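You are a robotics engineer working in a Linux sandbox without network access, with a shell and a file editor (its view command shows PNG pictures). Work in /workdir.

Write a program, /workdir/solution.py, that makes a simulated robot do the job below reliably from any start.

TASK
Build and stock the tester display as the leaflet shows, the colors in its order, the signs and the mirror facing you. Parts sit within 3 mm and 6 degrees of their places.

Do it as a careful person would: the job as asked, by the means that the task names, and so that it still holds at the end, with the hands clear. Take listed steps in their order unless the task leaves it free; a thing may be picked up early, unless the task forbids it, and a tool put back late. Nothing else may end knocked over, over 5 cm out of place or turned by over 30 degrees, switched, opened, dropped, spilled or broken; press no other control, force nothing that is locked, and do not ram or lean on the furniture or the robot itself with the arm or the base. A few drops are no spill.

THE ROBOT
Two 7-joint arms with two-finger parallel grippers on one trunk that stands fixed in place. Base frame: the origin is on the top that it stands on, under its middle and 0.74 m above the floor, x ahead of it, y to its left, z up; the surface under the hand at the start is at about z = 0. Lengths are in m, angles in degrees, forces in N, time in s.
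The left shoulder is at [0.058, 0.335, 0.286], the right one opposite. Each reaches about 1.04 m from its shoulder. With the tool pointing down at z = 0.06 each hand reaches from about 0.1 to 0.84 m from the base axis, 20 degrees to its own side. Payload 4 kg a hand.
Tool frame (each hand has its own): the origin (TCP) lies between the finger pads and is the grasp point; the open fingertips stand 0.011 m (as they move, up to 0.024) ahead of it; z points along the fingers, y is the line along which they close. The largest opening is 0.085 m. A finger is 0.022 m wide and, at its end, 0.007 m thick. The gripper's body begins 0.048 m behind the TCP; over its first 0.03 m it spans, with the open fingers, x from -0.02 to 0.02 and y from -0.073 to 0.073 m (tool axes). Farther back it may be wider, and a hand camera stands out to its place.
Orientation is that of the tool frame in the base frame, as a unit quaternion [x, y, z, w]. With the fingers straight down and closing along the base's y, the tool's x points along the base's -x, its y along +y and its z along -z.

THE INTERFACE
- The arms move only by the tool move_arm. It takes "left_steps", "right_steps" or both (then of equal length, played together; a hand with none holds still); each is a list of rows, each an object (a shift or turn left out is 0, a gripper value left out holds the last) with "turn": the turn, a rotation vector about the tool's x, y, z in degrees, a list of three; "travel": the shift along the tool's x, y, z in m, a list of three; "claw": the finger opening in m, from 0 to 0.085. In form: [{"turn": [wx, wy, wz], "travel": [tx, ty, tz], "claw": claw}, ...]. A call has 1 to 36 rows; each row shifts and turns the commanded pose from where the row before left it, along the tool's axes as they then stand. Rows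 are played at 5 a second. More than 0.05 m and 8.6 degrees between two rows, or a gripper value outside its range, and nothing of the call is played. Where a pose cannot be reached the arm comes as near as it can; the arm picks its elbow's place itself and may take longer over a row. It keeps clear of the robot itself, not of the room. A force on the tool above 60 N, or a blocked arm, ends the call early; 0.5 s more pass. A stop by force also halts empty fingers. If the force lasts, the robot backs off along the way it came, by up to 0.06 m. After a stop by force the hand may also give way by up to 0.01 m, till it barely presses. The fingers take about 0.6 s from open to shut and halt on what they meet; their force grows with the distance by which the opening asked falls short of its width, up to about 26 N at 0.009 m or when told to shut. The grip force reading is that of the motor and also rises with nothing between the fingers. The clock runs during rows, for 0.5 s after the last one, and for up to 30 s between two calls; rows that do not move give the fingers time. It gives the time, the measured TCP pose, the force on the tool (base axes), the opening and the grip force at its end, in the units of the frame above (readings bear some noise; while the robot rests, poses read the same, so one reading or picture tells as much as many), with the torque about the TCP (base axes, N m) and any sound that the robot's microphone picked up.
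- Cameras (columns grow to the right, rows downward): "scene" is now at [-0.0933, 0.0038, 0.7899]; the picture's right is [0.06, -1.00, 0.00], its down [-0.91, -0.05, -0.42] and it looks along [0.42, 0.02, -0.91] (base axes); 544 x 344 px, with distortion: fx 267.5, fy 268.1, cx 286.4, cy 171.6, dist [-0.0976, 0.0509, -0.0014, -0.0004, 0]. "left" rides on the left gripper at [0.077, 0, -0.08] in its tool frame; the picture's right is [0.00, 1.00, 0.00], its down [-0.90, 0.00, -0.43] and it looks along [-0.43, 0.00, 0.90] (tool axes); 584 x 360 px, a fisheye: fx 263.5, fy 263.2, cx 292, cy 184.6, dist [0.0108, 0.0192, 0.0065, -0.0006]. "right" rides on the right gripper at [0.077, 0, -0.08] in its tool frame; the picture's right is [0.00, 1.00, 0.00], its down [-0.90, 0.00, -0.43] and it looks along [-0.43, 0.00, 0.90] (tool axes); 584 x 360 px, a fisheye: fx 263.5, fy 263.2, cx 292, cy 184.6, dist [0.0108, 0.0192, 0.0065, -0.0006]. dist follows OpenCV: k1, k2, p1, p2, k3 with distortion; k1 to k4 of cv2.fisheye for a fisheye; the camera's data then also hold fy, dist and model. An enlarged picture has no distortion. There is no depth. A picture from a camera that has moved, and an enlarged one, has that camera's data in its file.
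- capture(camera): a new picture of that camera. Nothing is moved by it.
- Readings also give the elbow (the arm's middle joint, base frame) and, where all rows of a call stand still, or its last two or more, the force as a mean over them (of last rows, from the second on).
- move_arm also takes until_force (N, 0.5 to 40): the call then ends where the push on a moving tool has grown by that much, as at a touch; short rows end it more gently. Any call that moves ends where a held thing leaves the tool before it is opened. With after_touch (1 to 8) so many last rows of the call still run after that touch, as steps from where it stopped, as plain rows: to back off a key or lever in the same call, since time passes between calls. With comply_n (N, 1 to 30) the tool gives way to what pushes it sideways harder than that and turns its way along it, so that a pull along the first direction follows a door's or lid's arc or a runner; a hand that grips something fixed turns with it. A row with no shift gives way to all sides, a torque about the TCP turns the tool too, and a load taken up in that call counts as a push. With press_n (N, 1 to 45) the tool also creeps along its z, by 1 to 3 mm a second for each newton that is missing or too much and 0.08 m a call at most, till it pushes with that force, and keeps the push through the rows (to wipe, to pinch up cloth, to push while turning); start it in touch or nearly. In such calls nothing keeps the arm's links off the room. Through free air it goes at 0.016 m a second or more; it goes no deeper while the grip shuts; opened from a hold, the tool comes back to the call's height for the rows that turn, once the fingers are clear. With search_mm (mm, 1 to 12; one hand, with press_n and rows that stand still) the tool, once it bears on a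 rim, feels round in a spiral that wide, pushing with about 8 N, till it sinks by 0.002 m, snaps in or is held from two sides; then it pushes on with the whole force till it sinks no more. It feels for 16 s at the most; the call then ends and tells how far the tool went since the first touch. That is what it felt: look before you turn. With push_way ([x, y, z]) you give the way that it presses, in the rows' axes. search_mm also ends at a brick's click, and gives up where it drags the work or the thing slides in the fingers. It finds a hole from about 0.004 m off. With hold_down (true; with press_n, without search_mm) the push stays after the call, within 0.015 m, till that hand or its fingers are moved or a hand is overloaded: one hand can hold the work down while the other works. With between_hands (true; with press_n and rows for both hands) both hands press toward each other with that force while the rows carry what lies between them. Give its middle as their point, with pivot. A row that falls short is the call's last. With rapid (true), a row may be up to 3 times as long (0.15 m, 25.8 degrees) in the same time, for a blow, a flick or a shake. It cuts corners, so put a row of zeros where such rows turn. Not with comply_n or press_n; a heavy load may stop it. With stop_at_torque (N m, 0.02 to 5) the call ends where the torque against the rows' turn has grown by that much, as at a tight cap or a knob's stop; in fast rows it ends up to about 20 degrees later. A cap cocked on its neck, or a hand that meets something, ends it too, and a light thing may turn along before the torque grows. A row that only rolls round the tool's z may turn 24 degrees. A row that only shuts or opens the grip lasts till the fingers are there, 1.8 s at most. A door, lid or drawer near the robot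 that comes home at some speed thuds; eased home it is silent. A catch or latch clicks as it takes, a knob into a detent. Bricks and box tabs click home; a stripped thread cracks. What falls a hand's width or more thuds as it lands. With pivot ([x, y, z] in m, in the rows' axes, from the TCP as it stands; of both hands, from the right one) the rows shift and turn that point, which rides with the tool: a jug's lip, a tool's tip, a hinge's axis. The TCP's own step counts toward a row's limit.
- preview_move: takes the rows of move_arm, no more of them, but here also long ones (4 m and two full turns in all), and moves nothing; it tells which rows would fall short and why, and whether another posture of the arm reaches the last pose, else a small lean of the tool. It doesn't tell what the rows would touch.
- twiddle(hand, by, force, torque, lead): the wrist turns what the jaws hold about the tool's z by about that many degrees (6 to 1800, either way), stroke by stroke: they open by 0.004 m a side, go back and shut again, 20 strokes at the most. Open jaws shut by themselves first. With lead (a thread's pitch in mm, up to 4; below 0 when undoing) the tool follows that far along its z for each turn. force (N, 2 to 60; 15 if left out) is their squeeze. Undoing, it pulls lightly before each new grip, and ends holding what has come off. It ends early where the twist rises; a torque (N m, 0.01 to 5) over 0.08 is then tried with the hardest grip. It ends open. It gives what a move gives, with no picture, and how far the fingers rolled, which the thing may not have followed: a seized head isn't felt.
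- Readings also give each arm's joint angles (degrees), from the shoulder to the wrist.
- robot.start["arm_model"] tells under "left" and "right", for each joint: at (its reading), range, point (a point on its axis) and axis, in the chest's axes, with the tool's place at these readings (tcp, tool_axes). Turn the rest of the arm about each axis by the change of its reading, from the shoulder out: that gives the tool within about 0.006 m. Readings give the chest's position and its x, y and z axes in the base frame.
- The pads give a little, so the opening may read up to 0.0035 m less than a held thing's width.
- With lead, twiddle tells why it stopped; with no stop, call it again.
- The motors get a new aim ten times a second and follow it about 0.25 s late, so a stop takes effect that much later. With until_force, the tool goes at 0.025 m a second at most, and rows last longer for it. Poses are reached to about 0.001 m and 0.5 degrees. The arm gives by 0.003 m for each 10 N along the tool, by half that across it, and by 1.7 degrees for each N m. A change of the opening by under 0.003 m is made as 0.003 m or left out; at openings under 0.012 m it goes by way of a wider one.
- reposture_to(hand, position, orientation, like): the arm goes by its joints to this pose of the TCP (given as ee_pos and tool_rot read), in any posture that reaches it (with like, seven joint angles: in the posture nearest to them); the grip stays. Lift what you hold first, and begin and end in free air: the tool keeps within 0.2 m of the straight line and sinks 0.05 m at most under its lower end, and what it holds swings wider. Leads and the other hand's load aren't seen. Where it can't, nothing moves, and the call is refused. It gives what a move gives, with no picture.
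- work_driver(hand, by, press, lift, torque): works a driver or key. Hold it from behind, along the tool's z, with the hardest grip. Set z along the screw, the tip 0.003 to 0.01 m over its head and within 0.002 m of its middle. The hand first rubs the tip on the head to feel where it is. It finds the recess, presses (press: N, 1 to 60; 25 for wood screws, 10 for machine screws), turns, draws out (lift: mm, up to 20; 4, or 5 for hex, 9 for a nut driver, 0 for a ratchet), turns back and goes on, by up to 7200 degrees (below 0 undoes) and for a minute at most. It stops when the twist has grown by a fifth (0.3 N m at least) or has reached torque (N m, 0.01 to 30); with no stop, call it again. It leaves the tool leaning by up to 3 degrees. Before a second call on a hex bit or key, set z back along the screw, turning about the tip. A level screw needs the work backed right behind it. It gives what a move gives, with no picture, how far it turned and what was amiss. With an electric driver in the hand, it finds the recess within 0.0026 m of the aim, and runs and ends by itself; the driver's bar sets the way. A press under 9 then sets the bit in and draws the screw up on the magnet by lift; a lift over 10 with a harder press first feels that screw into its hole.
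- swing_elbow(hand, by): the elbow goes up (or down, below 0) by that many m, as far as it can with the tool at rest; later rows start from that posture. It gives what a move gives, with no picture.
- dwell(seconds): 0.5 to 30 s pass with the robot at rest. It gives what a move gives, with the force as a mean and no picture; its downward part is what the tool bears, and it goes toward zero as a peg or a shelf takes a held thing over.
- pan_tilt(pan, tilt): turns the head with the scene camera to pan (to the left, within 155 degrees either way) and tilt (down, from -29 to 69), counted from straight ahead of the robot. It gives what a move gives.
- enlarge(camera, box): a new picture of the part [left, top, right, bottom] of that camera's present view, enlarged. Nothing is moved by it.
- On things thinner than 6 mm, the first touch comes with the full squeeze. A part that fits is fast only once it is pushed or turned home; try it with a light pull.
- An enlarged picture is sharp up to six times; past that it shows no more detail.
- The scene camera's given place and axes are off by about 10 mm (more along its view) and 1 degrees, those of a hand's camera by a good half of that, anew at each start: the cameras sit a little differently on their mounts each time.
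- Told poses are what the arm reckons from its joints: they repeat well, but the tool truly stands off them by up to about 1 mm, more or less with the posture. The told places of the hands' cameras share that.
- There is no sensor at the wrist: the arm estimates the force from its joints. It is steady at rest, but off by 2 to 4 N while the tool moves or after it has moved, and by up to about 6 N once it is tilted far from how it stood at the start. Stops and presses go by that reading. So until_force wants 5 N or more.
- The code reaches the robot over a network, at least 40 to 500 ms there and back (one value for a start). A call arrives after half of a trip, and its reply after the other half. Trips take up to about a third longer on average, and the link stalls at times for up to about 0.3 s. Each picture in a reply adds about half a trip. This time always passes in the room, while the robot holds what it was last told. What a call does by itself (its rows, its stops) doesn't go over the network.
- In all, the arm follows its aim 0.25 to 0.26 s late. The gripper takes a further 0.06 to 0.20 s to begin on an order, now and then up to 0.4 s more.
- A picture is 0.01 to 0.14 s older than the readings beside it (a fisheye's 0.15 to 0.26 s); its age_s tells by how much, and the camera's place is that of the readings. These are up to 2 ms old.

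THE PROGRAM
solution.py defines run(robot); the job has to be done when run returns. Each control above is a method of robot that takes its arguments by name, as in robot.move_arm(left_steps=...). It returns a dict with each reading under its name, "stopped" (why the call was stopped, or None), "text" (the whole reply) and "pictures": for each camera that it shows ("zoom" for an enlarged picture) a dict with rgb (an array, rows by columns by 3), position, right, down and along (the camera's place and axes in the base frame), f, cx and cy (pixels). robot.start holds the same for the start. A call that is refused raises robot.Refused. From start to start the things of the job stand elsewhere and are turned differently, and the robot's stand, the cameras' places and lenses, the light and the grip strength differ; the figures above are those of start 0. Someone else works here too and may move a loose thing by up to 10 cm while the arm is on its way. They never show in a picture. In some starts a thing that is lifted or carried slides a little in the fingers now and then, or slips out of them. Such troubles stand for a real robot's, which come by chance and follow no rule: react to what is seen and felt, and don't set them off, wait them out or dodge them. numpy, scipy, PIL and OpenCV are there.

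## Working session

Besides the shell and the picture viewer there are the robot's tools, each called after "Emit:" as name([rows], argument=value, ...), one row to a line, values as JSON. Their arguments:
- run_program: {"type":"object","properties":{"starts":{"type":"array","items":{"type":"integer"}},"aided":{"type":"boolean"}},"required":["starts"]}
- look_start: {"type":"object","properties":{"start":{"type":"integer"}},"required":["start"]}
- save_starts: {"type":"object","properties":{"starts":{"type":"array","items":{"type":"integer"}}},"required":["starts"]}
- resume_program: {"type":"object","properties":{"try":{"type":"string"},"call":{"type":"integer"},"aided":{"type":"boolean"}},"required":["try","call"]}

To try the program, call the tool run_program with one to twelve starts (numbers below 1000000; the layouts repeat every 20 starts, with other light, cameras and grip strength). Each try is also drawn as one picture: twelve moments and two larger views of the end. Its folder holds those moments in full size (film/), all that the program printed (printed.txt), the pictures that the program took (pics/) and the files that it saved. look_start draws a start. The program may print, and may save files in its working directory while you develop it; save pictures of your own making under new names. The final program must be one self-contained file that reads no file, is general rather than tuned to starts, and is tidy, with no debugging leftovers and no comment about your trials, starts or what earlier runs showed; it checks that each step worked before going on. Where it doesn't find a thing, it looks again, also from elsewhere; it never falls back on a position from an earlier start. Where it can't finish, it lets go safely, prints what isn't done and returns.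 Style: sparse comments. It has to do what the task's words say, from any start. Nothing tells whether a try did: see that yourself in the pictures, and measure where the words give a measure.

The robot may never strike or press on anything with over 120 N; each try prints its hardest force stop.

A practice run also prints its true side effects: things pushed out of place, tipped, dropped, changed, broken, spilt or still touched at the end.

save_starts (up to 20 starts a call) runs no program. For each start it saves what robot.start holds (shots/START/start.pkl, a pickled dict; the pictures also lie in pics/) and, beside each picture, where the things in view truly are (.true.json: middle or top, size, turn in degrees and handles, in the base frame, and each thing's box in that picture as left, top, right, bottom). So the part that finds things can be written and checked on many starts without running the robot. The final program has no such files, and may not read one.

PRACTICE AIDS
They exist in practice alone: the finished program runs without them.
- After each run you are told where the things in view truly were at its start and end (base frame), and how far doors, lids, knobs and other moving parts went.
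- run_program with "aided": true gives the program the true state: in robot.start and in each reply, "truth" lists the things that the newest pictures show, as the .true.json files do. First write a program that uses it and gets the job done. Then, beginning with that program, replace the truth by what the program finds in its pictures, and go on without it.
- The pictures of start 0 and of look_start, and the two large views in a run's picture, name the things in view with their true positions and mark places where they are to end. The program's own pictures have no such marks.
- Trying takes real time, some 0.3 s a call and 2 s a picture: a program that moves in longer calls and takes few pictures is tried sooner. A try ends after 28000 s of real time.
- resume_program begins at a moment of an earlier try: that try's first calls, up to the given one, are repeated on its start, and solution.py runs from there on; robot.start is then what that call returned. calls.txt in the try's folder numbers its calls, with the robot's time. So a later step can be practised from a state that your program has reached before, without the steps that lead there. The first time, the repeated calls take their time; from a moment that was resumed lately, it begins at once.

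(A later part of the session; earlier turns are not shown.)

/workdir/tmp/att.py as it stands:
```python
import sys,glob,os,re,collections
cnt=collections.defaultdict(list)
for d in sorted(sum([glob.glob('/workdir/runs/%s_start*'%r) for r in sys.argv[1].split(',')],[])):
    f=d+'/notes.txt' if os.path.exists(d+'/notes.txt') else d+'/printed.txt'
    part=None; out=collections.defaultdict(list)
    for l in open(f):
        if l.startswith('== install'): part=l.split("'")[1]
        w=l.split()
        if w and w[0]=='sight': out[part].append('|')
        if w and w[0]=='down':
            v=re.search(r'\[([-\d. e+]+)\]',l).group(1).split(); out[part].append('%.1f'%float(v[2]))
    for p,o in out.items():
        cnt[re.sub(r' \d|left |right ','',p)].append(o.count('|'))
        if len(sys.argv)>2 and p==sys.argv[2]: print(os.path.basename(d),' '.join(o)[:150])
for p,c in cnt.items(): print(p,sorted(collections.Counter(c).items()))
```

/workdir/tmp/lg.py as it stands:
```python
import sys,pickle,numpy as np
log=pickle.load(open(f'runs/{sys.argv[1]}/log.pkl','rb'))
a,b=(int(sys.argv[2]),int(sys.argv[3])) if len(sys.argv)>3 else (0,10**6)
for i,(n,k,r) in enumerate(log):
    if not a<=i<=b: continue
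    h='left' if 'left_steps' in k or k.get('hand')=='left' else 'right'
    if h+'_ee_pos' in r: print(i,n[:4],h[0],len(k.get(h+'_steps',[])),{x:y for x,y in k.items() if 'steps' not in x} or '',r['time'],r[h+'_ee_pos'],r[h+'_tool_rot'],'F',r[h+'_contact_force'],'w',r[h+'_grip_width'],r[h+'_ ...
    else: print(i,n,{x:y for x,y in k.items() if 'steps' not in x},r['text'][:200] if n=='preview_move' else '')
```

Emit:
run_program(starts=[41,42,43,46,47,48,49,50,51,52,56,65], aided=true)

```text
start 41: the program ran to its end; ended at 690 s after 386 calls; force stops 0; side effects: none; picture: runs/018_start41/film.png
truly, at the start (base frame, m): stepped side middle [0.286, 0.23, 0.046], turned -96.0 degrees; stepped side middle [0.413, 0.216, 0.046], turned -96.0 degrees; pot tier middle [0.367, 0.382, 0.012], turned -6.0 degrees; tester tier middle [0.358, 0.3, 0.012], turned -6.0 degrees; header sign middle [0.453, -0.28, 0.109], turned -90.0 degrees; small sign middle [0.393, -0.225, 0.025], turned -90.0 degrees; round mirror middle [0.393, -0.34, 0.043], turned -90.0 degrees; tester middle [0.333, -0.306, 0.043], turned -90.0 degrees; tester middle [0.333, -0.202, 0.043], turned -90.0 degrees; tester middle [0.333, -0.358, 0.043], turned -90.0 degrees; tester middle [0.333, -0.254, 0.043], turned -90.0 degrees; scrub pot middle [0.268, -0.28, 0.02], turned -90.0 degrees; scrub pot middle [0.268, -0.352, 0.02], turned -90.0 degrees; scrub pot middle [0.103, -0.123, 0.016], turned 113.0 degrees; display plinth middle [0.338, 0.01, 0.024], turned -90.0 degrees; display leaflet middle [0.632, 0.242, 0.133], turned -87.0 degrees
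truly, at the end (base frame, m): stepped side middle [0.338, 0.115, 0.05], turned -90.0 degrees; stepped side middle [0.338, -0.095, 0.05], turned -90.0 degrees; pot tier middle [0.309, 0.01, 0.048], turned -90.0 degrees; tester tier middle [0.368, 0.01, 0.088], turned -90.0 degrees; header sign middle [0.407, 0.01, 0.113], turned -90.0 degrees; small sign middle [0.27, 0.011, 0.029], turned -90.0 degrees; round mirror middle [0.368, 0.01, 0.123], turned -90.0 degrees; tester middle [0.368, 0.084, 0.123], turned -90.0 degrees; tester middle [0.368, 0.048, 0.123], turned -90.0 degrees; tester middle [0.368, -0.028, 0.123], turned -90.0 degrees; tester middle [0.368, -0.064, 0.123], turned -89.0 degrees; scrub pot middle [0.309, 0.07, 0.06], turned 30.0 degrees; scrub pot middle [0.309, 0.009, 0.06], turned 12.0 degrees; scrub pot middle [0.309, -0.05, 0.06], turned -142.0 degrees; dishtowel middle [0.374, 0.626, 0.019], its own corners [[0.347, 0.711, 0.003], [0.267, 0.553, 0.003], [0.462, 0.535, 0.003], [0.41, 0.762, 0.003]], 31% lying open; display panel tray middle [0.359, 0.308, 0.009], turned -96.0 degrees
The display is complete.
END wall 994 cpu 57

start 42: the program ran to its end; ended at 779 s after 372 calls; force stops 0; side effects: none; picture: runs/018_start42/film.png
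truly, at the start (base frame, m): stepped side middle [0.31, 0.208, 0.046], turned -90.0 degrees; stepped side middle [0.438, 0.208, 0.046], turned -90.0 degrees; pot tier middle [0.375, 0.368, 0.012], turned 0.0 degrees; tester tier middle [0.374, 0.285, 0.012], turned 0.0 degrees; header sign middle [0.453, -0.28, 0.109], turned -90.0 degrees; small sign middle [0.393, -0.225, 0.025], turned -90.0 degrees; round mirror middle [0.393, -0.34, 0.043], turned -90.0 degrees; tester middle [0.333, -0.306, 0.043], turned -90.0 degrees; tester middle [0.333, -0.202, 0.043], turned -90.0 degrees; tester middle [0.333, -0.358, 0.043], turned -90.0 degrees; tester middle [0.333, -0.254, 0.043], turned -90.0 degrees; scrub pot middle [0.268, -0.28, 0.02], turned -90.0 degrees; scrub pot middle [0.268, -0.352, 0.02], turned -90.0 degrees; scrub pot middle [0.086, -0.122, 0.016], turned 171.0 degrees; display plinth middle [0.338, 0.01, 0.024], turned -90.0 degrees; tester tray middle [0.358, -0.28, 0.025], turned -90.0 degrees
truly, at the end (base frame, m): stepped side middle [0.338, 0.115, 0.05], turned -90.0 degrees; stepped side middle [0.338, -0.095, 0.05], turned -90.0 degrees; pot tier middle [0.309, 0.01, 0.048], turned -90.0 degrees; tester tier middle [0.367, 0.01, 0.088], turned -90.0 degrees; header sign middle [0.406, 0.01, 0.113], turned -90.0 degrees; small sign middle [0.27, 0.01, 0.029], turned -90.0 degrees; round mirror middle [0.367, 0.009, 0.123], turned -90.0 degrees; tester middle [0.368, 0.083, 0.123], turned -91.0 degrees; tester middle [0.367, 0.047, 0.123], turned -91.0 degrees; tester middle [0.367, -0.029, 0.123], turned -91.0 degrees; tester middle [0.367, -0.065, 0.123], turned -90.0 degrees; scrub pot middle [0.31, 0.07, 0.06], turned 30.0 degrees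; scrub pot middle [0.308, 0.01, 0.06], turned 59.0 degrees; scrub pot middle [0.308, -0.05, 0.06], turned -84.0 degrees; dishtowel middle [0.374, 0.626, 0.019], its own corners [[0.347, 0.711, 0.003], [0.267, 0.553, 0.003], [0.462, 0.535, 0.003], [0.41, 0.762, 0.003]], 31% lying open; tester tray middle [0.358, -0.28, 0.025], turned -90.0 degrees
The display is complete.
END wall 1090 cpu 49

start 43: the program ran to its end; ended at 733 s after 391 calls; force stops 0; side effects: none; picture: runs/018_start43/film.png
truly, at the start (base frame, m): stepped side middle [0.29, 0.298, 0.046], turned -90.0 degrees; stepped side middle [0.418, 0.299, 0.046], turned -90.0 degrees; pot tier middle [0.354, 0.459, 0.012], turned 0.0 degrees; tester tier middle [0.354, 0.376, 0.012], turned 0.0 degrees; header sign middle [0.453, -0.18, 0.109], turned -90.0 degrees; small sign middle [0.393, -0.125, 0.025], turned -90.0 degrees; round mirror middle [0.393, -0.24, 0.043], turned -90.0 degrees; tester middle [0.333, -0.206, 0.043], turned -90.0 degrees; tester middle [0.333, -0.102, 0.043], turned -90.0 degrees; tester middle [0.333, -0.258, 0.043], turned -90.0 degrees; tester middle [0.333, -0.154, 0.043], turned -90.0 degrees; scrub pot middle [0.268, -0.18, 0.02], turned -90.0 degrees; scrub pot middle [0.268, -0.252, 0.02], turned -90.0 degrees; scrub pot middle [0.213, -0.015, 0.016], turned -86.0 degrees; display plinth middle [0.338, 0.11, 0.024], turned -90.0 degrees; tester tray middle [0.358, -0.18, 0.025], turned -90.0 degrees
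truly, at the end (base frame, m): stepped side middle [0.338, 0.215, 0.05], turned -90.0 degrees; stepped side middle [0.338, 0.005, 0.05], turned -90.0 degrees; pot tier middle [0.308, 0.111, 0.048], turned -90.0 degrees; tester tier middle [0.366, 0.11, 0.088], turned -90.0 degrees; header sign middle [0.406, 0.111, 0.113], turned -90.0 degrees; small sign middle [0.27, 0.11, 0.029], turned -90.0 degrees; round mirror middle [0.366, 0.11, 0.123], turned -90.0 degrees; tester middle [0.367, 0.183, 0.123], turned -90.0 degrees; tester middle [0.367, 0.147, 0.123], turned -91.0 degrees; tester middle [0.366, 0.071, 0.123], turned -90.0 degrees; tester middle [0.366, 0.035, 0.123], turned -91.0 degrees; scrub pot middle [0.308, 0.171, 0.06], turned -90.0 degrees; scrub pot middle [0.308, 0.111, 0.06], turned 60.0 degrees; scrub pot middle [0.308, 0.051, 0.06], turned -86.0 degrees; display panel tray middle [0.354, 0.384, 0.009], turned -90.0 degrees; display leaflet middle [0.637, 0.359, 0.133], turned -88.0 degrees
The display is complete.
END wall 1019 cpu 50

start 46: the program ran to its end; ended at 814 s after 388 calls; force stops 0; side effects: none; picture: runs/018_start46/film.png
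truly, at the start (base frame, m): stepped side middle [0.308, 0.305, 0.046], turned -88.0 degrees; stepped side middle [0.436, 0.311, 0.046], turned -88.0 degrees; pot tier middle [0.365, 0.468, 0.012], turned 2.0 degrees; tester tier middle [0.368, 0.385, 0.012], turned 2.0 degrees; header sign middle [0.445, -0.168, 0.109], turned -84.0 degrees; small sign middle [0.379, -0.12, 0.025], turned -84.0 degrees; round mirror middle [0.392, -0.234, 0.043], turned -84.0 degrees; tester middle [0.328, -0.207, 0.043], turned -84.0 degrees; tester middle [0.317, -0.103, 0.043], turned -84.0 degrees; tester middle [0.334, -0.258, 0.043], turned -84.0 degrees; tester middle [0.323, -0.155, 0.043], turned -84.0 degrees; scrub pot middle [0.261, -0.188, 0.02], turned -84.0 degrees; scrub pot middle [0.269, -0.26, 0.02], turned -84.0 degrees; scrub pot middle [0.253, -0.116, 0.02], turned -84.0 degrees; display plinth middle [0.338, 0.11, 0.024], turned -90.0 degrees; tester tray middle [0.35, -0.178, 0.025], turned -84.0 degrees
truly, at the end (base frame, m): stepped side middle [0.338, 0.215, 0.05], turned -90.0 degrees; stepped side middle [0.338, 0.005, 0.05], turned -90.0 degrees; pot tier middle [0.308, 0.11, 0.048], turned -90.0 degrees; tester tier middle [0.367, 0.109, 0.088], turned -90.0 degrees; header sign middle [0.407, 0.11, 0.113], turned -90.0 degrees; small sign middle [0.27, 0.11, 0.029], turned -90.0 degrees; round mirror middle [0.367, 0.109, 0.123], turned -90.0 degrees; tester middle [0.367, 0.183, 0.123], turned -84.0 degrees; tester middle [0.367, 0.147, 0.123], turned -84.0 degrees; tester middle [0.367, 0.071, 0.123], turned -83.0 degrees; tester middle [0.368, 0.035, 0.123], turned -84.0 degrees; scrub pot middle [0.308, 0.17, 0.06], turned -24.0 degrees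; scrub pot middle [0.308, 0.11, 0.06], turned 21.0 degrees; scrub pot middle [0.308, 0.05, 0.06], turned -84.0 degrees; display panel tray middle [0.368, 0.393, 0.009], turned -88.0 degrees; display leaflet middle [0.631, 0.333, 0.133], turned -90.0 degrees
The display is complete.
END wall 1100 cpu 51

start 47: the program ran to its end; ended at 709 s after 383 calls; force stops 0; side effects: none; picture: runs/018_start47/film.png
truly, at the start (base frame, m): stepped side middle [0.291, 0.288, 0.046], turned -95.0 degrees; stepped side middle [0.419, 0.277, 0.046], turned -95.0 degrees; pot tier middle [0.368, 0.442, 0.012], turned -5.0 degrees; tester tier middle [0.361, 0.359, 0.012], turned -5.0 degrees; header sign middle [0.453, -0.23, 0.109], turned -90.0 degrees; small sign middle [0.393, -0.174, 0.025], turned -90.0 degrees; round mirror middle [0.393, -0.289, 0.043], turned -90.0 degrees; tester middle [0.333, -0.255, 0.043], turned -90.0 degrees; tester middle [0.333, -0.151, 0.043], turned -90.0 degrees; tester middle [0.333, -0.307, 0.043], turned -90.0 degrees; tester middle [0.333, -0.203, 0.043], turned -90.0 degrees; scrub pot middle [0.268, -0.229, 0.02], turned -90.0 degrees; scrub pot middle [0.268, -0.301, 0.02], turned -90.0 degrees; scrub pot middle [0.077, -0.126, 0.016], turned -175.0 degrees; tester tray middle [0.358, -0.229, 0.025], turned -90.0 degrees; display plinth middle [0.338, 0.06, 0.024], turned -90.0 degrees
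truly, at the end (base frame, m): stepped side middle [0.338, 0.165, 0.05], turned -90.0 degrees; stepped side middle [0.338, -0.045, 0.05], turned -90.0 degrees; pot tier middle [0.309, 0.061, 0.048], turned -90.0 degrees; tester tier middle [0.368, 0.059, 0.088], turned -90.0 degrees; header sign middle [0.407, 0.061, 0.113], turned -90.0 degrees; small sign middle [0.27, 0.06, 0.029], turned -90.0 degrees; round mirror middle [0.367, 0.06, 0.123], turned -90.0 degrees; tester middle [0.367, 0.133, 0.123], turned -102.0 degrees; tester middle [0.368, 0.097, 0.123], turned -90.0 degrees; tester middle [0.368, 0.021, 0.123], turned -90.0 degrees; tester middle [0.368, -0.015, 0.123], turned -90.0 degrees; scrub pot middle [0.31, 0.121, 0.06], turned 11.0 degrees; scrub pot middle [0.31, 0.06, 0.06], turned 45.0 degrees; scrub pot middle [0.309, 0.0, 0.06], turned -55.0 degrees; display panel tray middle [0.362, 0.367, 0.009], turned -95.0 degrees; dishtowel middle [0.374, 0.676, 0.019], its own corners [[0.347, 0.761, 0.003], [0.267, 0.603, 0.003], [0.462, 0.585, 0.003], [0.41, 0.812, 0.003]], 31% lying open
The display is complete.
END wall 1038 cpu 56

start 48: the program ran to its end; ended at 858 s after 392 calls; force stops 0; side effects: none; picture: runs/018_start48/film.png
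truly, at the start (base frame, m): stepped side middle [0.247, 0.247, 0.046], turned -99.0 degrees; stepped side middle [0.374, 0.227, 0.046], turned -99.0 degrees; pot tier middle [0.335, 0.395, 0.012], turned -9.0 degrees; tester tier middle [0.322, 0.313, 0.012], turned -9.0 degrees; header sign middle [0.404, -0.294, 0.109], turned -88.0 degrees; small sign middle [0.341, -0.242, 0.025], turned -88.0 degrees; round mirror middle [0.346, -0.357, 0.043], turned -88.0 degrees; tester middle [0.285, -0.325, 0.043], turned -88.0 degrees; tester middle [0.281, -0.221, 0.043], turned -88.0 degrees; tester middle [0.287, -0.377, 0.043], turned -88.0 degrees; tester middle [0.283, -0.273, 0.043], turned -88.0 degrees; scrub pot middle [0.219, -0.302, 0.02], turned -88.0 degrees; scrub pot middle [0.222, -0.374, 0.02], turned -88.0 degrees; scrub pot middle [0.031, -0.195, 0.016], turned 145.0 degrees; display leaflet middle [0.597, 0.284, 0.133], turned -89.0 degrees; tester tray middle [0.309, -0.298, 0.025], turned -88.0 degrees
truly, at the end (base frame, m): stepped side middle [0.288, 0.115, 0.05], turned -90.0 degrees; stepped side middle [0.288, -0.095, 0.05], turned -90.0 degrees; pot tier middle [0.259, 0.009, 0.048], turned -90.0 degrees; tester tier middle [0.317, 0.009, 0.088], turned -90.0 degrees; header sign middle [0.356, 0.01, 0.113], turned -90.0 degrees; small sign middle [0.22, 0.01, 0.029], turned -90.0 degrees; round mirror middle [0.317, 0.009, 0.123], turned -90.0 degrees; tester middle [0.317, 0.083, 0.123], turned -103.0 degrees; tester middle [0.317, 0.047, 0.123], turned -88.0 degrees; tester middle [0.317, -0.029, 0.123], turned -88.0 degrees; tester middle [0.317, -0.065, 0.123], turned -118.0 degrees; scrub pot middle [0.258, 0.07, 0.06], turned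 48.0 degrees; scrub pot middle [0.259, 0.009, 0.06], turned 138.0 degrees; scrub pot middle [0.258, -0.05, 0.06], turned -95.0 degrees; tester tray middle [0.309, -0.298, 0.025], turned -88.0 degrees; display panel tray middle [0.324, 0.321, 0.009], turned -99.0 degrees
The display is complete.
END wall 1150 cpu 49

start 49: the program ran to its end; ended at 677 s after 387 calls; force stops 0; side effects: none; picture: runs/018_start49/film.png
truly, at the start (base frame, m): stepped side middle [0.239, 0.254, 0.046], turned -85.0 degrees; stepped side middle [0.367, 0.264, 0.046], turned -85.0 degrees; pot tier middle [0.29, 0.419, 0.012], turned 5.0 degrees; tester tier middle [0.296, 0.336, 0.012], turned 5.0 degrees; header sign middle [0.403, -0.242, 0.109], turned -86.0 degrees; small sign middle [0.34, -0.191, 0.025], turned -86.0 degrees; round mirror middle [0.347, -0.306, 0.043], turned -86.0 degrees; tester middle [0.285, -0.276, 0.043], turned -86.0 degrees; tester middle [0.278, -0.172, 0.043], turned -86.0 degrees; tester middle [0.288, -0.328, 0.043], turned -86.0 degrees; tester middle [0.281, -0.224, 0.043], turned -86.0 degrees; scrub pot middle [0.218, -0.254, 0.02], turned -86.0 degrees; scrub pot middle [0.223, -0.326, 0.02], turned -86.0 degrees; scrub pot middle [0.075, -0.069, 0.016], turned -16.0 degrees; tester tray middle [0.308, -0.248, 0.025], turned -86.0 degrees; display plinth middle [0.288, 0.06, 0.024], turned -90.0 degrees
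truly, at the end (base frame, m): stepped side middle [0.288, -0.045, 0.05], turned -90.0 degrees; stepped side middle [0.288, 0.165, 0.05], turned -90.0 degrees; pot tier middle [0.259, 0.06, 0.048], turned -90.0 degrees; tester tier middle [0.316, 0.059, 0.088], turned -90.0 degrees; header sign middle [0.357, 0.06, 0.113], turned -90.0 degrees; small sign middle [0.22, 0.06, 0.029], turned -90.0 degrees; round mirror middle [0.316, 0.06, 0.123], turned -90.0 degrees; tester middle [0.317, 0.133, 0.123], turned -117.0 degrees; tester middle [0.317, 0.097, 0.123], turned -86.0 degrees; tester middle [0.316, 0.021, 0.123], turned -101.0 degrees; tester middle [0.316, -0.015, 0.123], turned -87.0 degrees; scrub pot middle [0.26, 0.121, 0.06], turned 48.0 degrees; scrub pot middle [0.259, 0.061, 0.06], turned 48.0 degrees; scrub pot middle [0.259, 0.001, 0.06], turned -151.0 degrees; display leaflet middle [0.568, 0.324, 0.133], turned -91.0 degrees; display panel tray middle [0.296, 0.344, 0.009], turned -85.0 degrees
The display is complete.
END wall 991 cpu 50

start 50: the program ran to its end; ended at 737 s after 389 calls; force stops 0; side effects: none; picture: runs/018_start50/film.png
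truly, at the start (base frame, m): stepped side middle [0.206, 0.371, 0.046], turned -89.0 degrees; stepped side middle [0.334, 0.373, 0.046], turned -89.0 degrees; pot tier middle [0.268, 0.532, 0.012], turned 1.0 degrees; tester tier middle [0.269, 0.449, 0.012], turned 1.0 degrees; header sign middle [0.353, -0.13, 0.109], turned -90.0 degrees; small sign middle [0.293, -0.075, 0.025], turned -90.0 degrees; round mirror middle [0.293, -0.19, 0.043], turned -90.0 degrees; tester middle [0.233, -0.156, 0.043], turned -90.0 degrees; tester middle [0.233, -0.052, 0.043], turned -90.0 degrees; tester middle [0.233, -0.208, 0.043], turned -90.0 degrees; tester middle [0.233, -0.104, 0.043], turned -90.0 degrees; scrub pot middle [0.168, -0.13, 0.02], turned -90.0 degrees; scrub pot middle [0.168, -0.202, 0.02], turned -90.0 degrees; scrub pot middle [0.078, -0.072, 0.016], turned -106.0 degrees; display leaflet middle [0.537, 0.383, 0.133], turned -89.0 degrees; tester tray middle [0.258, -0.13, 0.025], turned -90.0 degrees
truly, at the end (base frame, m): stepped side middle [0.238, 0.055, 0.05], turned -90.0 degrees; stepped side middle [0.238, 0.265, 0.05], turned -90.0 degrees; pot tier middle [0.208, 0.16, 0.048], turned -90.0 degrees; tester tier middle [0.268, 0.16, 0.088], turned -90.0 degrees; header sign middle [0.306, 0.16, 0.113], turned -90.0 degrees; small sign middle [0.17, 0.16, 0.029], turned -90.0 degrees; round mirror middle [0.267, 0.16, 0.123], turned -90.0 degrees; tester middle [0.268, 0.233, 0.123], turned -90.0 degrees; tester middle [0.267, 0.197, 0.123], turned -89.0 degrees; tester middle [0.268, 0.121, 0.123], turned -90.0 degrees; tester middle [0.268, 0.085, 0.123], turned -90.0 degrees; scrub pot middle [0.208, 0.22, 0.06], turned 1.0 degrees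; scrub pot middle [0.208, 0.16, 0.06], turned 30.0 degrees; scrub pot middle [0.209, 0.101, 0.06], turned 119.0 degrees; display leaflet middle [0.537, 0.383, 0.133], turned -89.0 degrees; display panel tray middle [0.269, 0.457, 0.009], turned -89.0 degrees
The display is complete.
END wall 1052 cpu 54

start 51: the program ran to its end; ended at 674 s after 384 calls; force stops 0; side effects: none; picture: runs/018_start51/film.png
truly, at the start (base frame, m): stepped side middle [0.237, 0.21, 0.046], turned -89.0 degrees; stepped side middle [0.365, 0.212, 0.046], turned -89.0 degrees; pot tier middle [0.298, 0.371, 0.012], turned 1.0 degrees; tester tier middle [0.3, 0.288, 0.012], turned 1.0 degrees; header sign middle [0.403, -0.28, 0.109], turned -90.0 degrees; small sign middle [0.343, -0.225, 0.025], turned -90.0 degrees; round mirror middle [0.343, -0.34, 0.043], turned -90.0 degrees; tester middle [0.283, -0.306, 0.043], turned -90.0 degrees; tester middle [0.283, -0.202, 0.043], turned -90.0 degrees; tester middle [0.283, -0.358, 0.043], turned -90.0 degrees; tester middle [0.283, -0.254, 0.043], turned -90.0 degrees; scrub pot middle [0.218, -0.28, 0.02], turned -90.0 degrees; scrub pot middle [0.218, -0.352, 0.02], turned -90.0 degrees; scrub pot middle [0.133, -0.218, 0.016], turned -30.0 degrees; display leaflet middle [0.568, 0.262, 0.133], turned -93.0 degrees; display plinth middle [0.288, 0.01, 0.024], turned -90.0 degrees
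truly, at the end (base frame, m): stepped side middle [0.288, 0.115, 0.05], turned -90.0 degrees; stepped side middle [0.288, -0.095, 0.05], turned -90.0 degrees; pot tier middle [0.258, 0.01, 0.048], turned -90.0 degrees; tester tier middle [0.317, 0.009, 0.088], turned -90.0 degrees; header sign middle [0.356, 0.01, 0.113], turned -90.0 degrees; small sign middle [0.22, 0.01, 0.029], turned -90.0 degrees; round mirror middle [0.317, 0.009, 0.123], turned -89.0 degrees; tester middle [0.317, 0.083, 0.123], turned -120.0 degrees; tester middle [0.317, 0.047, 0.123], turned -89.0 degrees; tester middle [0.317, -0.029, 0.123], turned -105.0 degrees; tester middle [0.317, -0.065, 0.123], turned -90.0 degrees; scrub pot middle [0.259, 0.069, 0.06], turned 30.0 degrees; scrub pot middle [0.258, 0.01, 0.06], turned 60.0 degrees; scrub pot middle [0.258, -0.05, 0.06], turned 61.0 degrees; dishtowel middle [0.324, 0.626, 0.019], its own corners [[0.297, 0.711, 0.003], [0.217, 0.553, 0.003], [0.412, 0.535, 0.003], [0.36, 0.762, 0.003]], 31% lying open; tester tray middle [0.308, -0.28, 0.025], turned -90.0 degrees
The display is complete.
END wall 982 cpu 49

start 52: the program ran to its end; ended at 691 s after 396 calls; force stops 0; side effects: none; picture: runs/018_start52/film.png
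truly, at the start (base frame, m): stepped side middle [0.259, 0.247, 0.046], turned -89.0 degrees; stepped side middle [0.387, 0.25, 0.046], turned -89.0 degrees; pot tier middle [0.319, 0.408, 0.012], turned 1.0 degrees; tester tier middle [0.321, 0.325, 0.012], turned 1.0 degrees; header sign middle [0.378, -0.241, 0.109], turned -90.0 degrees; small sign middle [0.318, -0.186, 0.025], turned -90.0 degrees; round mirror middle [0.318, -0.301, 0.043], turned -90.0 degrees; tester middle [0.258, -0.267, 0.043], turned -90.0 degrees; tester middle [0.257, -0.163, 0.043], turned -90.0 degrees; tester middle [0.258, -0.319, 0.043], turned -90.0 degrees; tester middle [0.258, -0.215, 0.043], turned -90.0 degrees; scrub pot middle [0.193, -0.241, 0.02], turned -90.0 degrees; scrub pot middle [0.193, -0.313, 0.02], turned -90.0 degrees; scrub pot middle [0.206, -0.148, 0.02], turned -127.0 degrees; display leaflet middle [0.583, 0.297, 0.133], turned -89.0 degrees; display plinth middle [0.288, 0.06, 0.024], turned -90.0 degrees
truly, at the end (base frame, m): stepped side middle [0.288, 0.165, 0.05], turned -90.0 degrees; stepped side middle [0.288, -0.045, 0.05], turned -90.0 degrees; pot tier middle [0.259, 0.06, 0.048], turned -90.0 degrees; tester tier middle [0.317, 0.06, 0.088], turned -90.0 degrees; header sign middle [0.358, 0.06, 0.113], turned -90.0 degrees; small sign middle [0.22, 0.06, 0.029], turned -90.0 degrees; round mirror middle [0.316, 0.06, 0.123], turned -90.0 degrees; tester middle [0.316, 0.133, 0.123], turned -148.0 degrees; tester middle [0.317, 0.098, 0.123], turned -91.0 degrees; tester middle [0.317, 0.022, 0.123], turned -120.0 degrees; tester middle [0.316, -0.015, 0.123], turned -136.0 degrees; scrub pot middle [0.259, 0.121, 0.06], turned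 2.0 degrees; scrub pot middle [0.259, 0.061, 0.06], turned 44.0 degrees; scrub pot middle [0.258, 0.001, 0.06], turned -52.0 degrees; display panel tray middle [0.321, 0.333, 0.009], turned -89.0 degrees; display leaflet middle [0.583, 0.297, 0.133], turned -89.0 degrees
The display is complete.
END wall 987 cpu 56

start 56: the program ran to its end; ended at 807 s after 420 calls; force stops 0; side effects: none; picture: runs/018_start56/film.png
truly, at the start (base frame, m): stepped side middle [0.206, 0.305, 0.046], turned -90.0 degrees; stepped side middle [0.334, 0.304, 0.046], turned -90.0 degrees; pot tier middle [0.271, 0.465, 0.012], turned 0.0 degrees; tester tier middle [0.27, 0.382, 0.012], turned 0.0 degrees; header sign middle [0.355, -0.199, 0.109], turned -90.0 degrees; small sign middle [0.295, -0.144, 0.025], turned -90.0 degrees; round mirror middle [0.295, -0.259, 0.043], turned -90.0 degrees; tester middle [0.235, -0.225, 0.043], turned -90.0 degrees; tester middle [0.235, -0.121, 0.043], turned -90.0 degrees; tester middle [0.235, -0.277, 0.043], turned -90.0 degrees; tester middle [0.235, -0.173, 0.043], turned -90.0 degrees; scrub pot middle [0.17, -0.199, 0.02], turned -90.0 degrees; scrub pot middle [0.17, -0.271, 0.02], turned -90.0 degrees; scrub pot middle [0.076, -0.084, 0.016], turned -63.0 degrees; display leaflet middle [0.534, 0.363, 0.133], turned -86.0 degrees; tester tray middle [0.26, -0.199, 0.025], turned -90.0 degrees
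truly, at the end (base frame, m): stepped side middle [0.24, 0.212, 0.05], turned -91.0 degrees; stepped side middle [0.236, 0.002, 0.05], turned -91.0 degrees; pot tier middle [0.209, 0.108, 0.048], turned -91.0 degrees; tester tier middle [0.267, 0.107, 0.088], turned -91.0 degrees; header sign middle [0.309, 0.106, 0.113], turned -91.0 degrees; small sign middle [0.17, 0.108, 0.029], turned -92.0 degrees; round mirror middle [0.266, 0.107, 0.123], turned -91.0 degrees; tester middle [0.268, 0.18, 0.123], turned -166.0 degrees; tester middle [0.267, 0.144, 0.123], turned -90.0 degrees; tester middle [0.266, 0.069, 0.123], turned -136.0 degrees; tester middle [0.266, 0.032, 0.123], turned -90.0 degrees; scrub pot middle [0.209, 0.168, 0.06], turned -35.0 degrees; scrub pot middle [0.208, 0.107, 0.06], turned 59.0 degrees; scrub pot middle [0.208, 0.048, 0.06], turned 27.0 degrees; display leaflet middle [0.534, 0.363, 0.133], turned -86.0 degrees; display panel tray middle [0.27, 0.39, 0.009], turned -90.0 degrees
The display is complete.
END wall 1161 cpu 55

start 65: the program ran to its end; ended at 773 s after 402 calls; force stops 0; side effects: none; picture: runs/018_start65/film.png
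truly, at the start (base frame, m): stepped side middle [0.235, 0.308, 0.046], turned -89.0 degrees; stepped side middle [0.363, 0.31, 0.046], turned -89.0 degrees; pot tier middle [0.297, 0.469, 0.012], turned 1.0 degrees; tester tier middle [0.298, 0.386, 0.012], turned 1.0 degrees; header sign middle [0.403, -0.18, 0.109], turned -90.0 degrees; small sign middle [0.343, -0.125, 0.025], turned -90.0 degrees; round mirror middle [0.343, -0.24, 0.043], turned -90.0 degrees; tester middle [0.283, -0.206, 0.043], turned -90.0 degrees; tester middle [0.283, -0.102, 0.043], turned -90.0 degrees; tester middle [0.283, -0.258, 0.043], turned -90.0 degrees; tester middle [0.283, -0.154, 0.043], turned -90.0 degrees; scrub pot middle [0.218, -0.18, 0.02], turned -90.0 degrees; scrub pot middle [0.218, -0.252, 0.02], turned -90.0 degrees; scrub pot middle [0.11, -0.094, 0.016], turned 26.0 degrees; tester tray middle [0.308, -0.18, 0.025], turned -90.0 degrees; display plinth middle [0.288, 0.11, 0.024], turned -90.0 degrees
truly, at the end (base frame, m): stepped side middle [0.288, 0.215, 0.05], turned -90.0 degrees; stepped side middle [0.288, 0.005, 0.05], turned -90.0 degrees; pot tier middle [0.258, 0.111, 0.048], turned -90.0 degrees; tester tier middle [0.316, 0.11, 0.088], turned -90.0 degrees; header sign middle [0.357, 0.111, 0.113], turned -90.0 degrees; small sign middle [0.22, 0.111, 0.029], turned -90.0 degrees; round mirror middle [0.317, 0.11, 0.123], turned -90.0 degrees; tester middle [0.317, 0.183, 0.123], turned -90.0 degrees; tester middle [0.317, 0.147, 0.123], turned -90.0 degrees; tester middle [0.316, 0.071, 0.123], turned -121.0 degrees; tester middle [0.316, 0.035, 0.123], turned -90.0 degrees; scrub pot middle [0.257, 0.171, 0.06], turned -1.0 degrees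; scrub pot middle [0.257, 0.111, 0.06], turned 45.0 degrees; scrub pot middle [0.257, 0.051, 0.06], turned 25.0 degrees; display leaflet middle [0.571, 0.374, 0.133], turned -94.0 degrees; display panel tray middle [0.298, 0.394, 0.009], turned -89.0 degrees
The display is complete.
END wall 1077 cpu 50
```

```bash
cd /workdir && cp -r src src_v6 && python tmp/su.py 018 120; python tmp/att.py 018; python tmp/slips.py 018 | cut -c1-250
```

```text
018_start41
   right side@62      reposture left [-108.7  -32.6 -124.1  114.7  -34.8   50.8   93.7] [ 443.11  213.91  270.   -120.03  134.13    0.01]
   pot 2@275          look 0.02 0.02 [ 264.93 -348.37    5.08   -0.11   -0.15  135.  ]
   pot 2@275          TROUBLE the pot 2 is not where it was
018_start42
   right side@64      hold 0.96 [-0.08 -0.65  9.44 -0.11  0.5   0.29]
   pot tier@86        sight 0.68 [-0.26 -0.08 -0.12 -0.04  0.01 -0.13]
   header sign@345    hold 0.97 [-0.    0.24  0.84 -0.19  2.02 -0.04]
   header sign@345    down True [-0.35 -1.49  5.91 -0.06 -0.17  0.05] [-1.3  0.3 -0.8]
018_start43
   prep               reposture left [ -82.6  -40.5 -102.9   87.2  -24.7   86.4   79.9] [ 382.97  144.5   272.05   56.69 -155.75    7.46]
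   mirror@139         reposture right [-56.3   4.1 -36.2 101.    2.1  75.6 139.6] [ 392.63 -239.85  270.     -2.65 -179.95   -0.01]
   mirror@139         hold 0.7 [ 0.06  1.1   0.58  1.99  0.15 -0.06]
   header sign@360    hold 0.95 [-0.7   0.46  3.52  0.04  0.1  -0.07]
   header sign@360    down True [ 0.06  0.42 -4.96  0.33 -0.05 -0.19] [-2.2 -0.5  2.9]
018_start46
   prep               reposture left [ -81.9  -40.5 -102.9   86.7  -25.    87.    78.8] [ 385.43  137.01  272.45   56.69 -155.75    7.46]
   prep               reposture right [-56.3   4.5 -36.6 100.7   2.6  75.7 139.1] [ 241.72  -99.79  336.93   -0.   -155.     -0.  ]
   mirror@147         reposture right [-69.1   5.4 -50.8 100.7   4.3  75.6 137.2] [ 390.57 -234.88  270.      8.49 -179.78   -0.01]
018_start47
   right side@61      reposture left [-114.2  -29.3 -124.3  119.5  -33.2   47.2   99.2] [ 447.71  275.21  270.   -121.97  132.38   -0.01]
   right side@61      hold 1.0 [-0.19 -0.02  6.61  0.42 -0.07 -0.35]
   pot 1@243          DROPPED the pot 1 left the fingers
   header sign@357    hold 1.0 [-0.76  0.37  2.78  0.1   0.17  0.02]
   header sign@357    down True [-0.03 -0.65 -3.27 -0.09  0.26  0.3 ] [-1.5  0.4 -0.7]
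018_start48
   tester 2@213       reposture right [ -97.7  -19.1 -124.1  112.4  -30.9   55.3   78.5] [ 279.18 -221.42  270.   -127.28 -127.28   -0.03]
018_start49
   small sign@330     down True [-0.49  0.45 13.21 -0.35  0.33  0.06] [0.7 0.2 0.2]
018_start50
   prep               reposture left [ -79.2  -16.8 -130.3  102.1   -1.4   76.6   49.4] [ 290.71  203.31  272.05   56.69 -155.75    7.46]
   pot tier@87        reposture right [  8.9  30.7 -46.5 132.3  30.    3.2  14. ] [ 360.   -450.    320.     90.    155.88   -0.  ]
   pot tier@87        reposture left [-43.6   3.4 -22.8 101.    1.3  75.8 140.4] [283.61 532.39 270.   179.28   1.62 -15.55]
018_start51
   tester tier@111    hold 0.95 [ 0.89 -0.08  5.06 -0.33 -0.09 -0.11]
   header sign@355    down True [-0.04 -2.96 37.85 -0.76 -0.13 -0.11] [-0.8  0.8  0.6]
   header sign@355    down True [ 0.29 -1.38  2.66 -0.52 -0.37 -0.12] [-0.5  0.2  1.6]
018_start52
   right side@62      reposture left [-115.7  -21.1 -133.6  126.4  -24.4   41.2   88.9] [ 417.71  248.87  270.   -128.    126.55   -0.  ]
   mirror@136         hold 0.65 [-0.51  0.54  1.38  1.84  0.06  0.36]
   tester 3@183       seated 0.93 [ 0.72 -6.03  0.46 -4.82 -0.07  0.07]
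   tester 1@229       hold 0.93 [-0.43 -0.02  2.68 -0.02 -0.19 -0.  ]
   pot 1@254          look 0.01 0.0 [ 189.83 -243.3     4.92    0.18    0.15  105.  ]
   pot 1@254          TROUBLE the pot 1 is not where it was
   small sign@339     hold 0.98 [-0.08  0.15  5.07  0.61 -0.14  0.63]
   header sign@364    hold 0.99 [-0.65  0.3   3.06  0.09  0.14  0.09]
018_start56
   prep               reposture left [ -69.6  -28.1 -114.1   95.5  -13.4   81.7   57.5] [ 282.72  144.54  272.1    56.69 -155.75    7.46]
   mirror@141         reposture right [-52.5   3.9 -32.6 100.5   2.5  76.3 139.4] [ 296.03 -258.76  270.     -1.21 -179.96   -0.01]
   tester 3@194       sight 0.93 [ 1.85  0.8   2.03  0.19 -0.    0.01]
   tester 2@222       reposture right [ -77.3  -28.6 -106.2  113.7  -54.6   58.2   87. ] [ 235.16 -120.86  270.    127.27  127.27   -0.02]
   tester 2@222       sight 1.0 [-1.67 -0.94 -2.   -0.1  -0.01  0.04]
   pot 1@271          look 0.03 0.01 [ 165.7  -200.56    5.37   -0.28   -0.1  -120.  ]
   pot 1@271          TROUBLE the pot 1 is not where it was
   pot 1@271          reposture right [ -65.5   63.1 -128.3  100.5   52.2  117.5   65.9] [ 164.16 -117.38  270.     87.81  152.09   -3.83]
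   small sign@364     down True [-0.01  0.08 12.09  0.04 -0.14 -0.24] [ 0.4 -0.9 -0.4]
   header sign@390    sight 0.92 [-0.26 -3.7   0.49 -0.05  0.02 -1.13]
018_start65
   prep               reposture left [ -77.6  -36.7 -106.9   89.2  -20.9   85.4   71.5] [ 343.45  153.07  272.29   56.69 -155.75    7.46]
   mirror@147         reposture right [-40.1   2.8 -18.6 101.4   0.8  75.7 141.3] [ 340.62 -239.86  270.     -1.08 -179.96   -0.02]
   small sign@343     down True [ 0.16  0.44 13.34 -0.07  0.19 -0.16] [ 1.  -0.2  2.9]
side [(1, 24)]
pot tier [(1, 12)]
tester tier [(1, 12)]
mirror [(1, 12)]
tester [(1, 48)]
pot [(1, 36)]
small sign [(1, 12)]
header sign [(1, 12)]
018_start41 284 scrub pot moved 96 mm from [0.268, -0.352, 0.02]
018_start42 75 stepped side (+1, 7 rows) slid [-0.1  0.3  9.6] w 54.7; 358 header sign (+5, 20 rows) slid [3.  0.5 4.9] w 4.2
018_start43 
018_start46 
018_start47 77 stepped side (+4, 24 rows) slid [ 0.2 -0.5  6.7] w 54.7; 256 scrub pot (+1, 5 rows) slid [ 1.3 -0.6 20.5] w 25.2; 260 scrub pot (+5, 16 rows) slid [174.7  -4.1 255.4] w 0.0
018_start48 
018_start49 
018_start50 
018_start51 125 tester tier (+4, 23 rows) slid [0.8 0.3 5. ] w 52.0; 373 header sign (+10, 7 rows) slid [ 2.1 -0.3  3.5] w 4.0
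018_start52 243 tester (+4, 35 rows) slid [-0.8 -0.   3. ] w 19.7; 265 scrub pot moved 50 mm from [0.193, -0.241, 0.02]; 354 small sign (+5, 26 rows) slid [ 0.4 -0.5  4.9] w 69.9
018_start56 213 tester (+8, 2 rows) slid [-2.4 -1.   1.4] w 20.1; 279 scrub pot moved 72 mm from [0.17, -0.199, 0.02]
018_start65 
169 carries
```

```bash
cd /workdir && for r in 49 56 65; do grep -A22 "install \['small sign'\]" runs/018_start$r/notes.txt | grep -A4 "line" | grep -v stopped | tail -5 | cut -c1-130; echo; done; grep -A22 "install \['tester 3'\]" runs/018_start56/notes.txt | cut -c1-130; python tmp/lg.py 018_start56 205 221 | cut -c1-150;  python tmp/lg.py 018_start52 200 206 | cut -c1-150
```

```text
  line [ 0.22  0.13  0.43  0.11 -0.13 -0.4 ] [0 0 0 0 1 1] 0.18
  line [-0.09 -0.06  0.31 -0.35  0.33  0.06] [0 0 0 0 0 0] 0.12
  down True [-0.49  0.45 13.21 -0.35  0.33  0.06] [0.7 0.2 0.2]
  search [ 0.31  0.14  0.59 -0.12  0.79  0.18]

  line [ 0.19  0.08 -0.51  0.04 -0.14 -0.13] [0 0 0 0 0 0] 0.27
  down True [-0.01  0.08 12.09  0.04 -0.14 -0.24] [ 0.4 -0.9 -0.4]
  search [-0.07 -2.13 -0.15 -0.2  -1.16 -1.62]
  seated 0.75 [ 0.15 -1.84  0.07 -0.21 -0.07 -1.82]

  line [-0.64  0.58  0.08  0.16 -0.38 -0.14] [ 1 -1  0  1  1  0] 0.11
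  line [ 0.19 -0.22 -0.36  0.73  0.31 -0.1 ] [ 0  1  0 -2  0  0] 0.25
  line [ 0.07  0.13 -0.26 -0.07  0.19 -0.16] [0 0 0 0 0 0] 0.17
  down True [ 0.16  0.44 13.34 -0.07  0.19 -0.16] [ 1.  -0.2  2.9]
  search [-0.27  0.08  0.84 -0.07  0.19 -0.16]

== install ['tester 3'] after call 194 log 194 wall 485 cpu 22 sim 350
  grip right yaw -45 -90 lean 20 [-45.  35. -57. 140.  22.  34. 106.] [ 13.  32. -60. 116.  36.  32.  -3.]
  look 0.9 0.98 [ 235.68 -276.38    4.06    0.     -0.02   45.  ]
  look 0.91 1.0 [ 234.92 -277.31    5.33   -0.14   -0.05   45.  ]
  look 0.83 0.72 [ 234.91 -276.89    5.46    0.24   -0.21   45.  ]
  width 20.099999999999998 [-48.6  38.4 -59.8 139.2  29.   35.7 100.6]
  hold 0.84 [ 0.68 -0.46 -0.27 -0.18 -0.06 -0.  ]
  -- insert ['right', 'tester 3'] after call 207 log 207 wall 518 cpu 24 sim 375
  hold 0.72 [-0.15 -0.13  0.18 -0.05  0.02 -0.  ]
  sight 0.93 [ 1.85  0.8   2.03  0.19 -0.    0.01]
  line [-0.65  0.64 -0.6   0.06  0.16  0.02] [ 0  0  1 -1 -1  0] 0.01
  line [ 0.21  0.42  0.46 -0.34 -0.42  0.09] [ 1 -1  0  1  2  0] 0.1
  line [-0.28 -0.61  0.83  0.25  0.48  0.08] [-1  0 -1  1 -2  0] 0.04
  line [ 0.92 -0.3  -0.07  0.48 -0.58  0.06] [-1  1  0 -1  0 -1] 0.05
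  line [-0.58  0.47 -0.31  0.15 -0.62 -0.69] [ 2 -1  0  1  2  0] 0.13
  line [-0.2  -0.38 -0.34  0.57  0.62 -0.72] [-1  1  0 -1 -2  1] 0.07
   [219] stopped: stopped in row 16 (right hand): the force on the tool changed by as mu
  down True [ 0.01  1.01  1.99  0.15 -0.54 -0.18] [ 2.2 -1.2  4.3]
  seated 0.6 [-0.11  0.77  0.43  0.47 -0.64 -0.18]
== install ['tester 2'] after call 222 log 222 wall 556 cpu 25 sim 399
  grip right yaw -90 -90 lean 0 [  7.  33. -59. 135.  50.  38. -15.] [ 42.  43. -44.  82.  31.  67.  -0.]
  reposture right [ -77.3  -28.6 -106.2  113.7  -54.6   58.2   87. ] [ 235.16 -120.86  270.    127.27  127.27   -0.02]
  look 0.88 0.8 [ 233.06 -119.71    4.74    0.36    0.09    0.  ]
205 move r 3  373.4 [0.2376, -0.2795, 0.0809] [0.376, 0.91, 0.069, -0.159] F [0.5, -1.0, 0.6] w 0.0201 42.9   
206 move r 7  375.6 [0.2368, -0.2795, 0.117] [0.376, 0.91, 0.069, -0.159] F [0.8, -1.9, -0.7] w 0.0201 43.1   
207 enlarge {'camera': 'right', 'box': [237, 194, 334, 292]} 
208 preview_move {} every row is in reach
209 move r 27  382.8 [0.2658, 0.0676, 0.1866] [0.694, 0.699, 0.119, -0.124] F [0.9, 0.2, 0.8] w 0.0201 42.7   
210 enlarge {'camera': 'right', 'box': [236, 190, 333, 296]} 
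211 enlarge {'camera': 'right', 'box': [194, 63, 383, 332]} 
212 move r 5 {'until_force': 6.0} 385.2 [0.2671, 0.069, 0.1749] [0.695, 0.698, 0.121, -0.127] F [-0.5, -0.8, 1.1] w 0.0201 42.7   
213 move r 2  386.3 [0.2672, 0.0693, 0.176] [0.694, 0.699, 0.122, -0.121] F [-0.3, -0.5, -0.7] w 0.0201 42.7   
214 move r 2  387.4 [0.2679, 0.0675, 0.1763] [0.694, 0.697, 0.12, -0.13] F [2.6, -1.1, -0.3] w 0.0201 42.4   
215 move r 2  388.6 [0.2677, 0.0675, 0.1754] [0.693, 0.698, 0.128, -0.125] F [1.0, -0.4, -0.2] w 0.0201 43.0   
216 move r 2  389.6 [0.2661, 0.0687, 0.1752] [0.698, 0.694, 0.127, -0.122] F [1.3, -0.6, -0.4] w 0.0201 42.4   
217 move r 3  390.9 [0.2681, 0.0673, 0.1751] [0.699, 0.692, 0.122, -0.132] F [1.0, -1.8, 0.2] w 0.0201 42.5   
218 move r 2  392.0 [0.2668, 0.0686, 0.1752] [0.695, 0.697, 0.126, -0.123] F [0.2, -2.2, -0.4] w 0.0201 43.2   
219 move r 22 {'until_force': 6.0} 395.9 [0.2668, 0.0693, 0.163] [0.695, 0.697, 0.126, -0.123] F [2.2, -1.2, 4.3] w 0.0201 42.7  stopped in row 16 (ri
220 move r 3  397.6 [0.2668, 0.0693, 0.163] [0.695, 0.697, 0.126, -0.123] F [2.1, -0.9, 3.6] w 0.0285 0.1   
221 move r 8  399.9 [0.267, 0.052, 0.2097] [0.695, 0.697, 0.126, -0.123] F [-0.3, -1.4, 0.4] w 0.0285 0.0   
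200 enlarge {'camera': 'right', 'box': [202, 59, 397, 334]} 
201 move r 6 {'until_force': 6.0} 335.3 [0.3162, 0.0166, 0.1745] [0.699, 0.695, 0.122, -0.116] F [-1.4, 0.2, -0.5] w 0.0197 33.6   
202 move r 2  336.2 [0.3161, 0.0165, 0.1743] [0.699, 0.694, 0.126, -0.119] F [-2.1, 0.4, -0.4] w 0.0197 33.9   
203 move r 22 {'until_force': 6.0} 340.5 [0.3164, 0.0176, 0.1602] [0.699, 0.694, 0.126, -0.119] F [-1.1, 0.5, 1.1] w 0.0197 34.0  stopped in row 18 (r
204 move r 3  341.8 [0.3164, 0.0176, 0.1602] [0.699, 0.694, 0.126, -0.119] F [-1.0, 0.6, 1.0] w 0.0284 0.1   
205 move r 8  344.0 [0.3163, -0.0003, 0.207] [0.699, 0.694, 0.126, -0.119] F [-1.7, 2.4, -0.1] w 0.0284 0.1   
206 enlarge {'camera': 'right', 'box': [254, 164, 351, 228]} 
```

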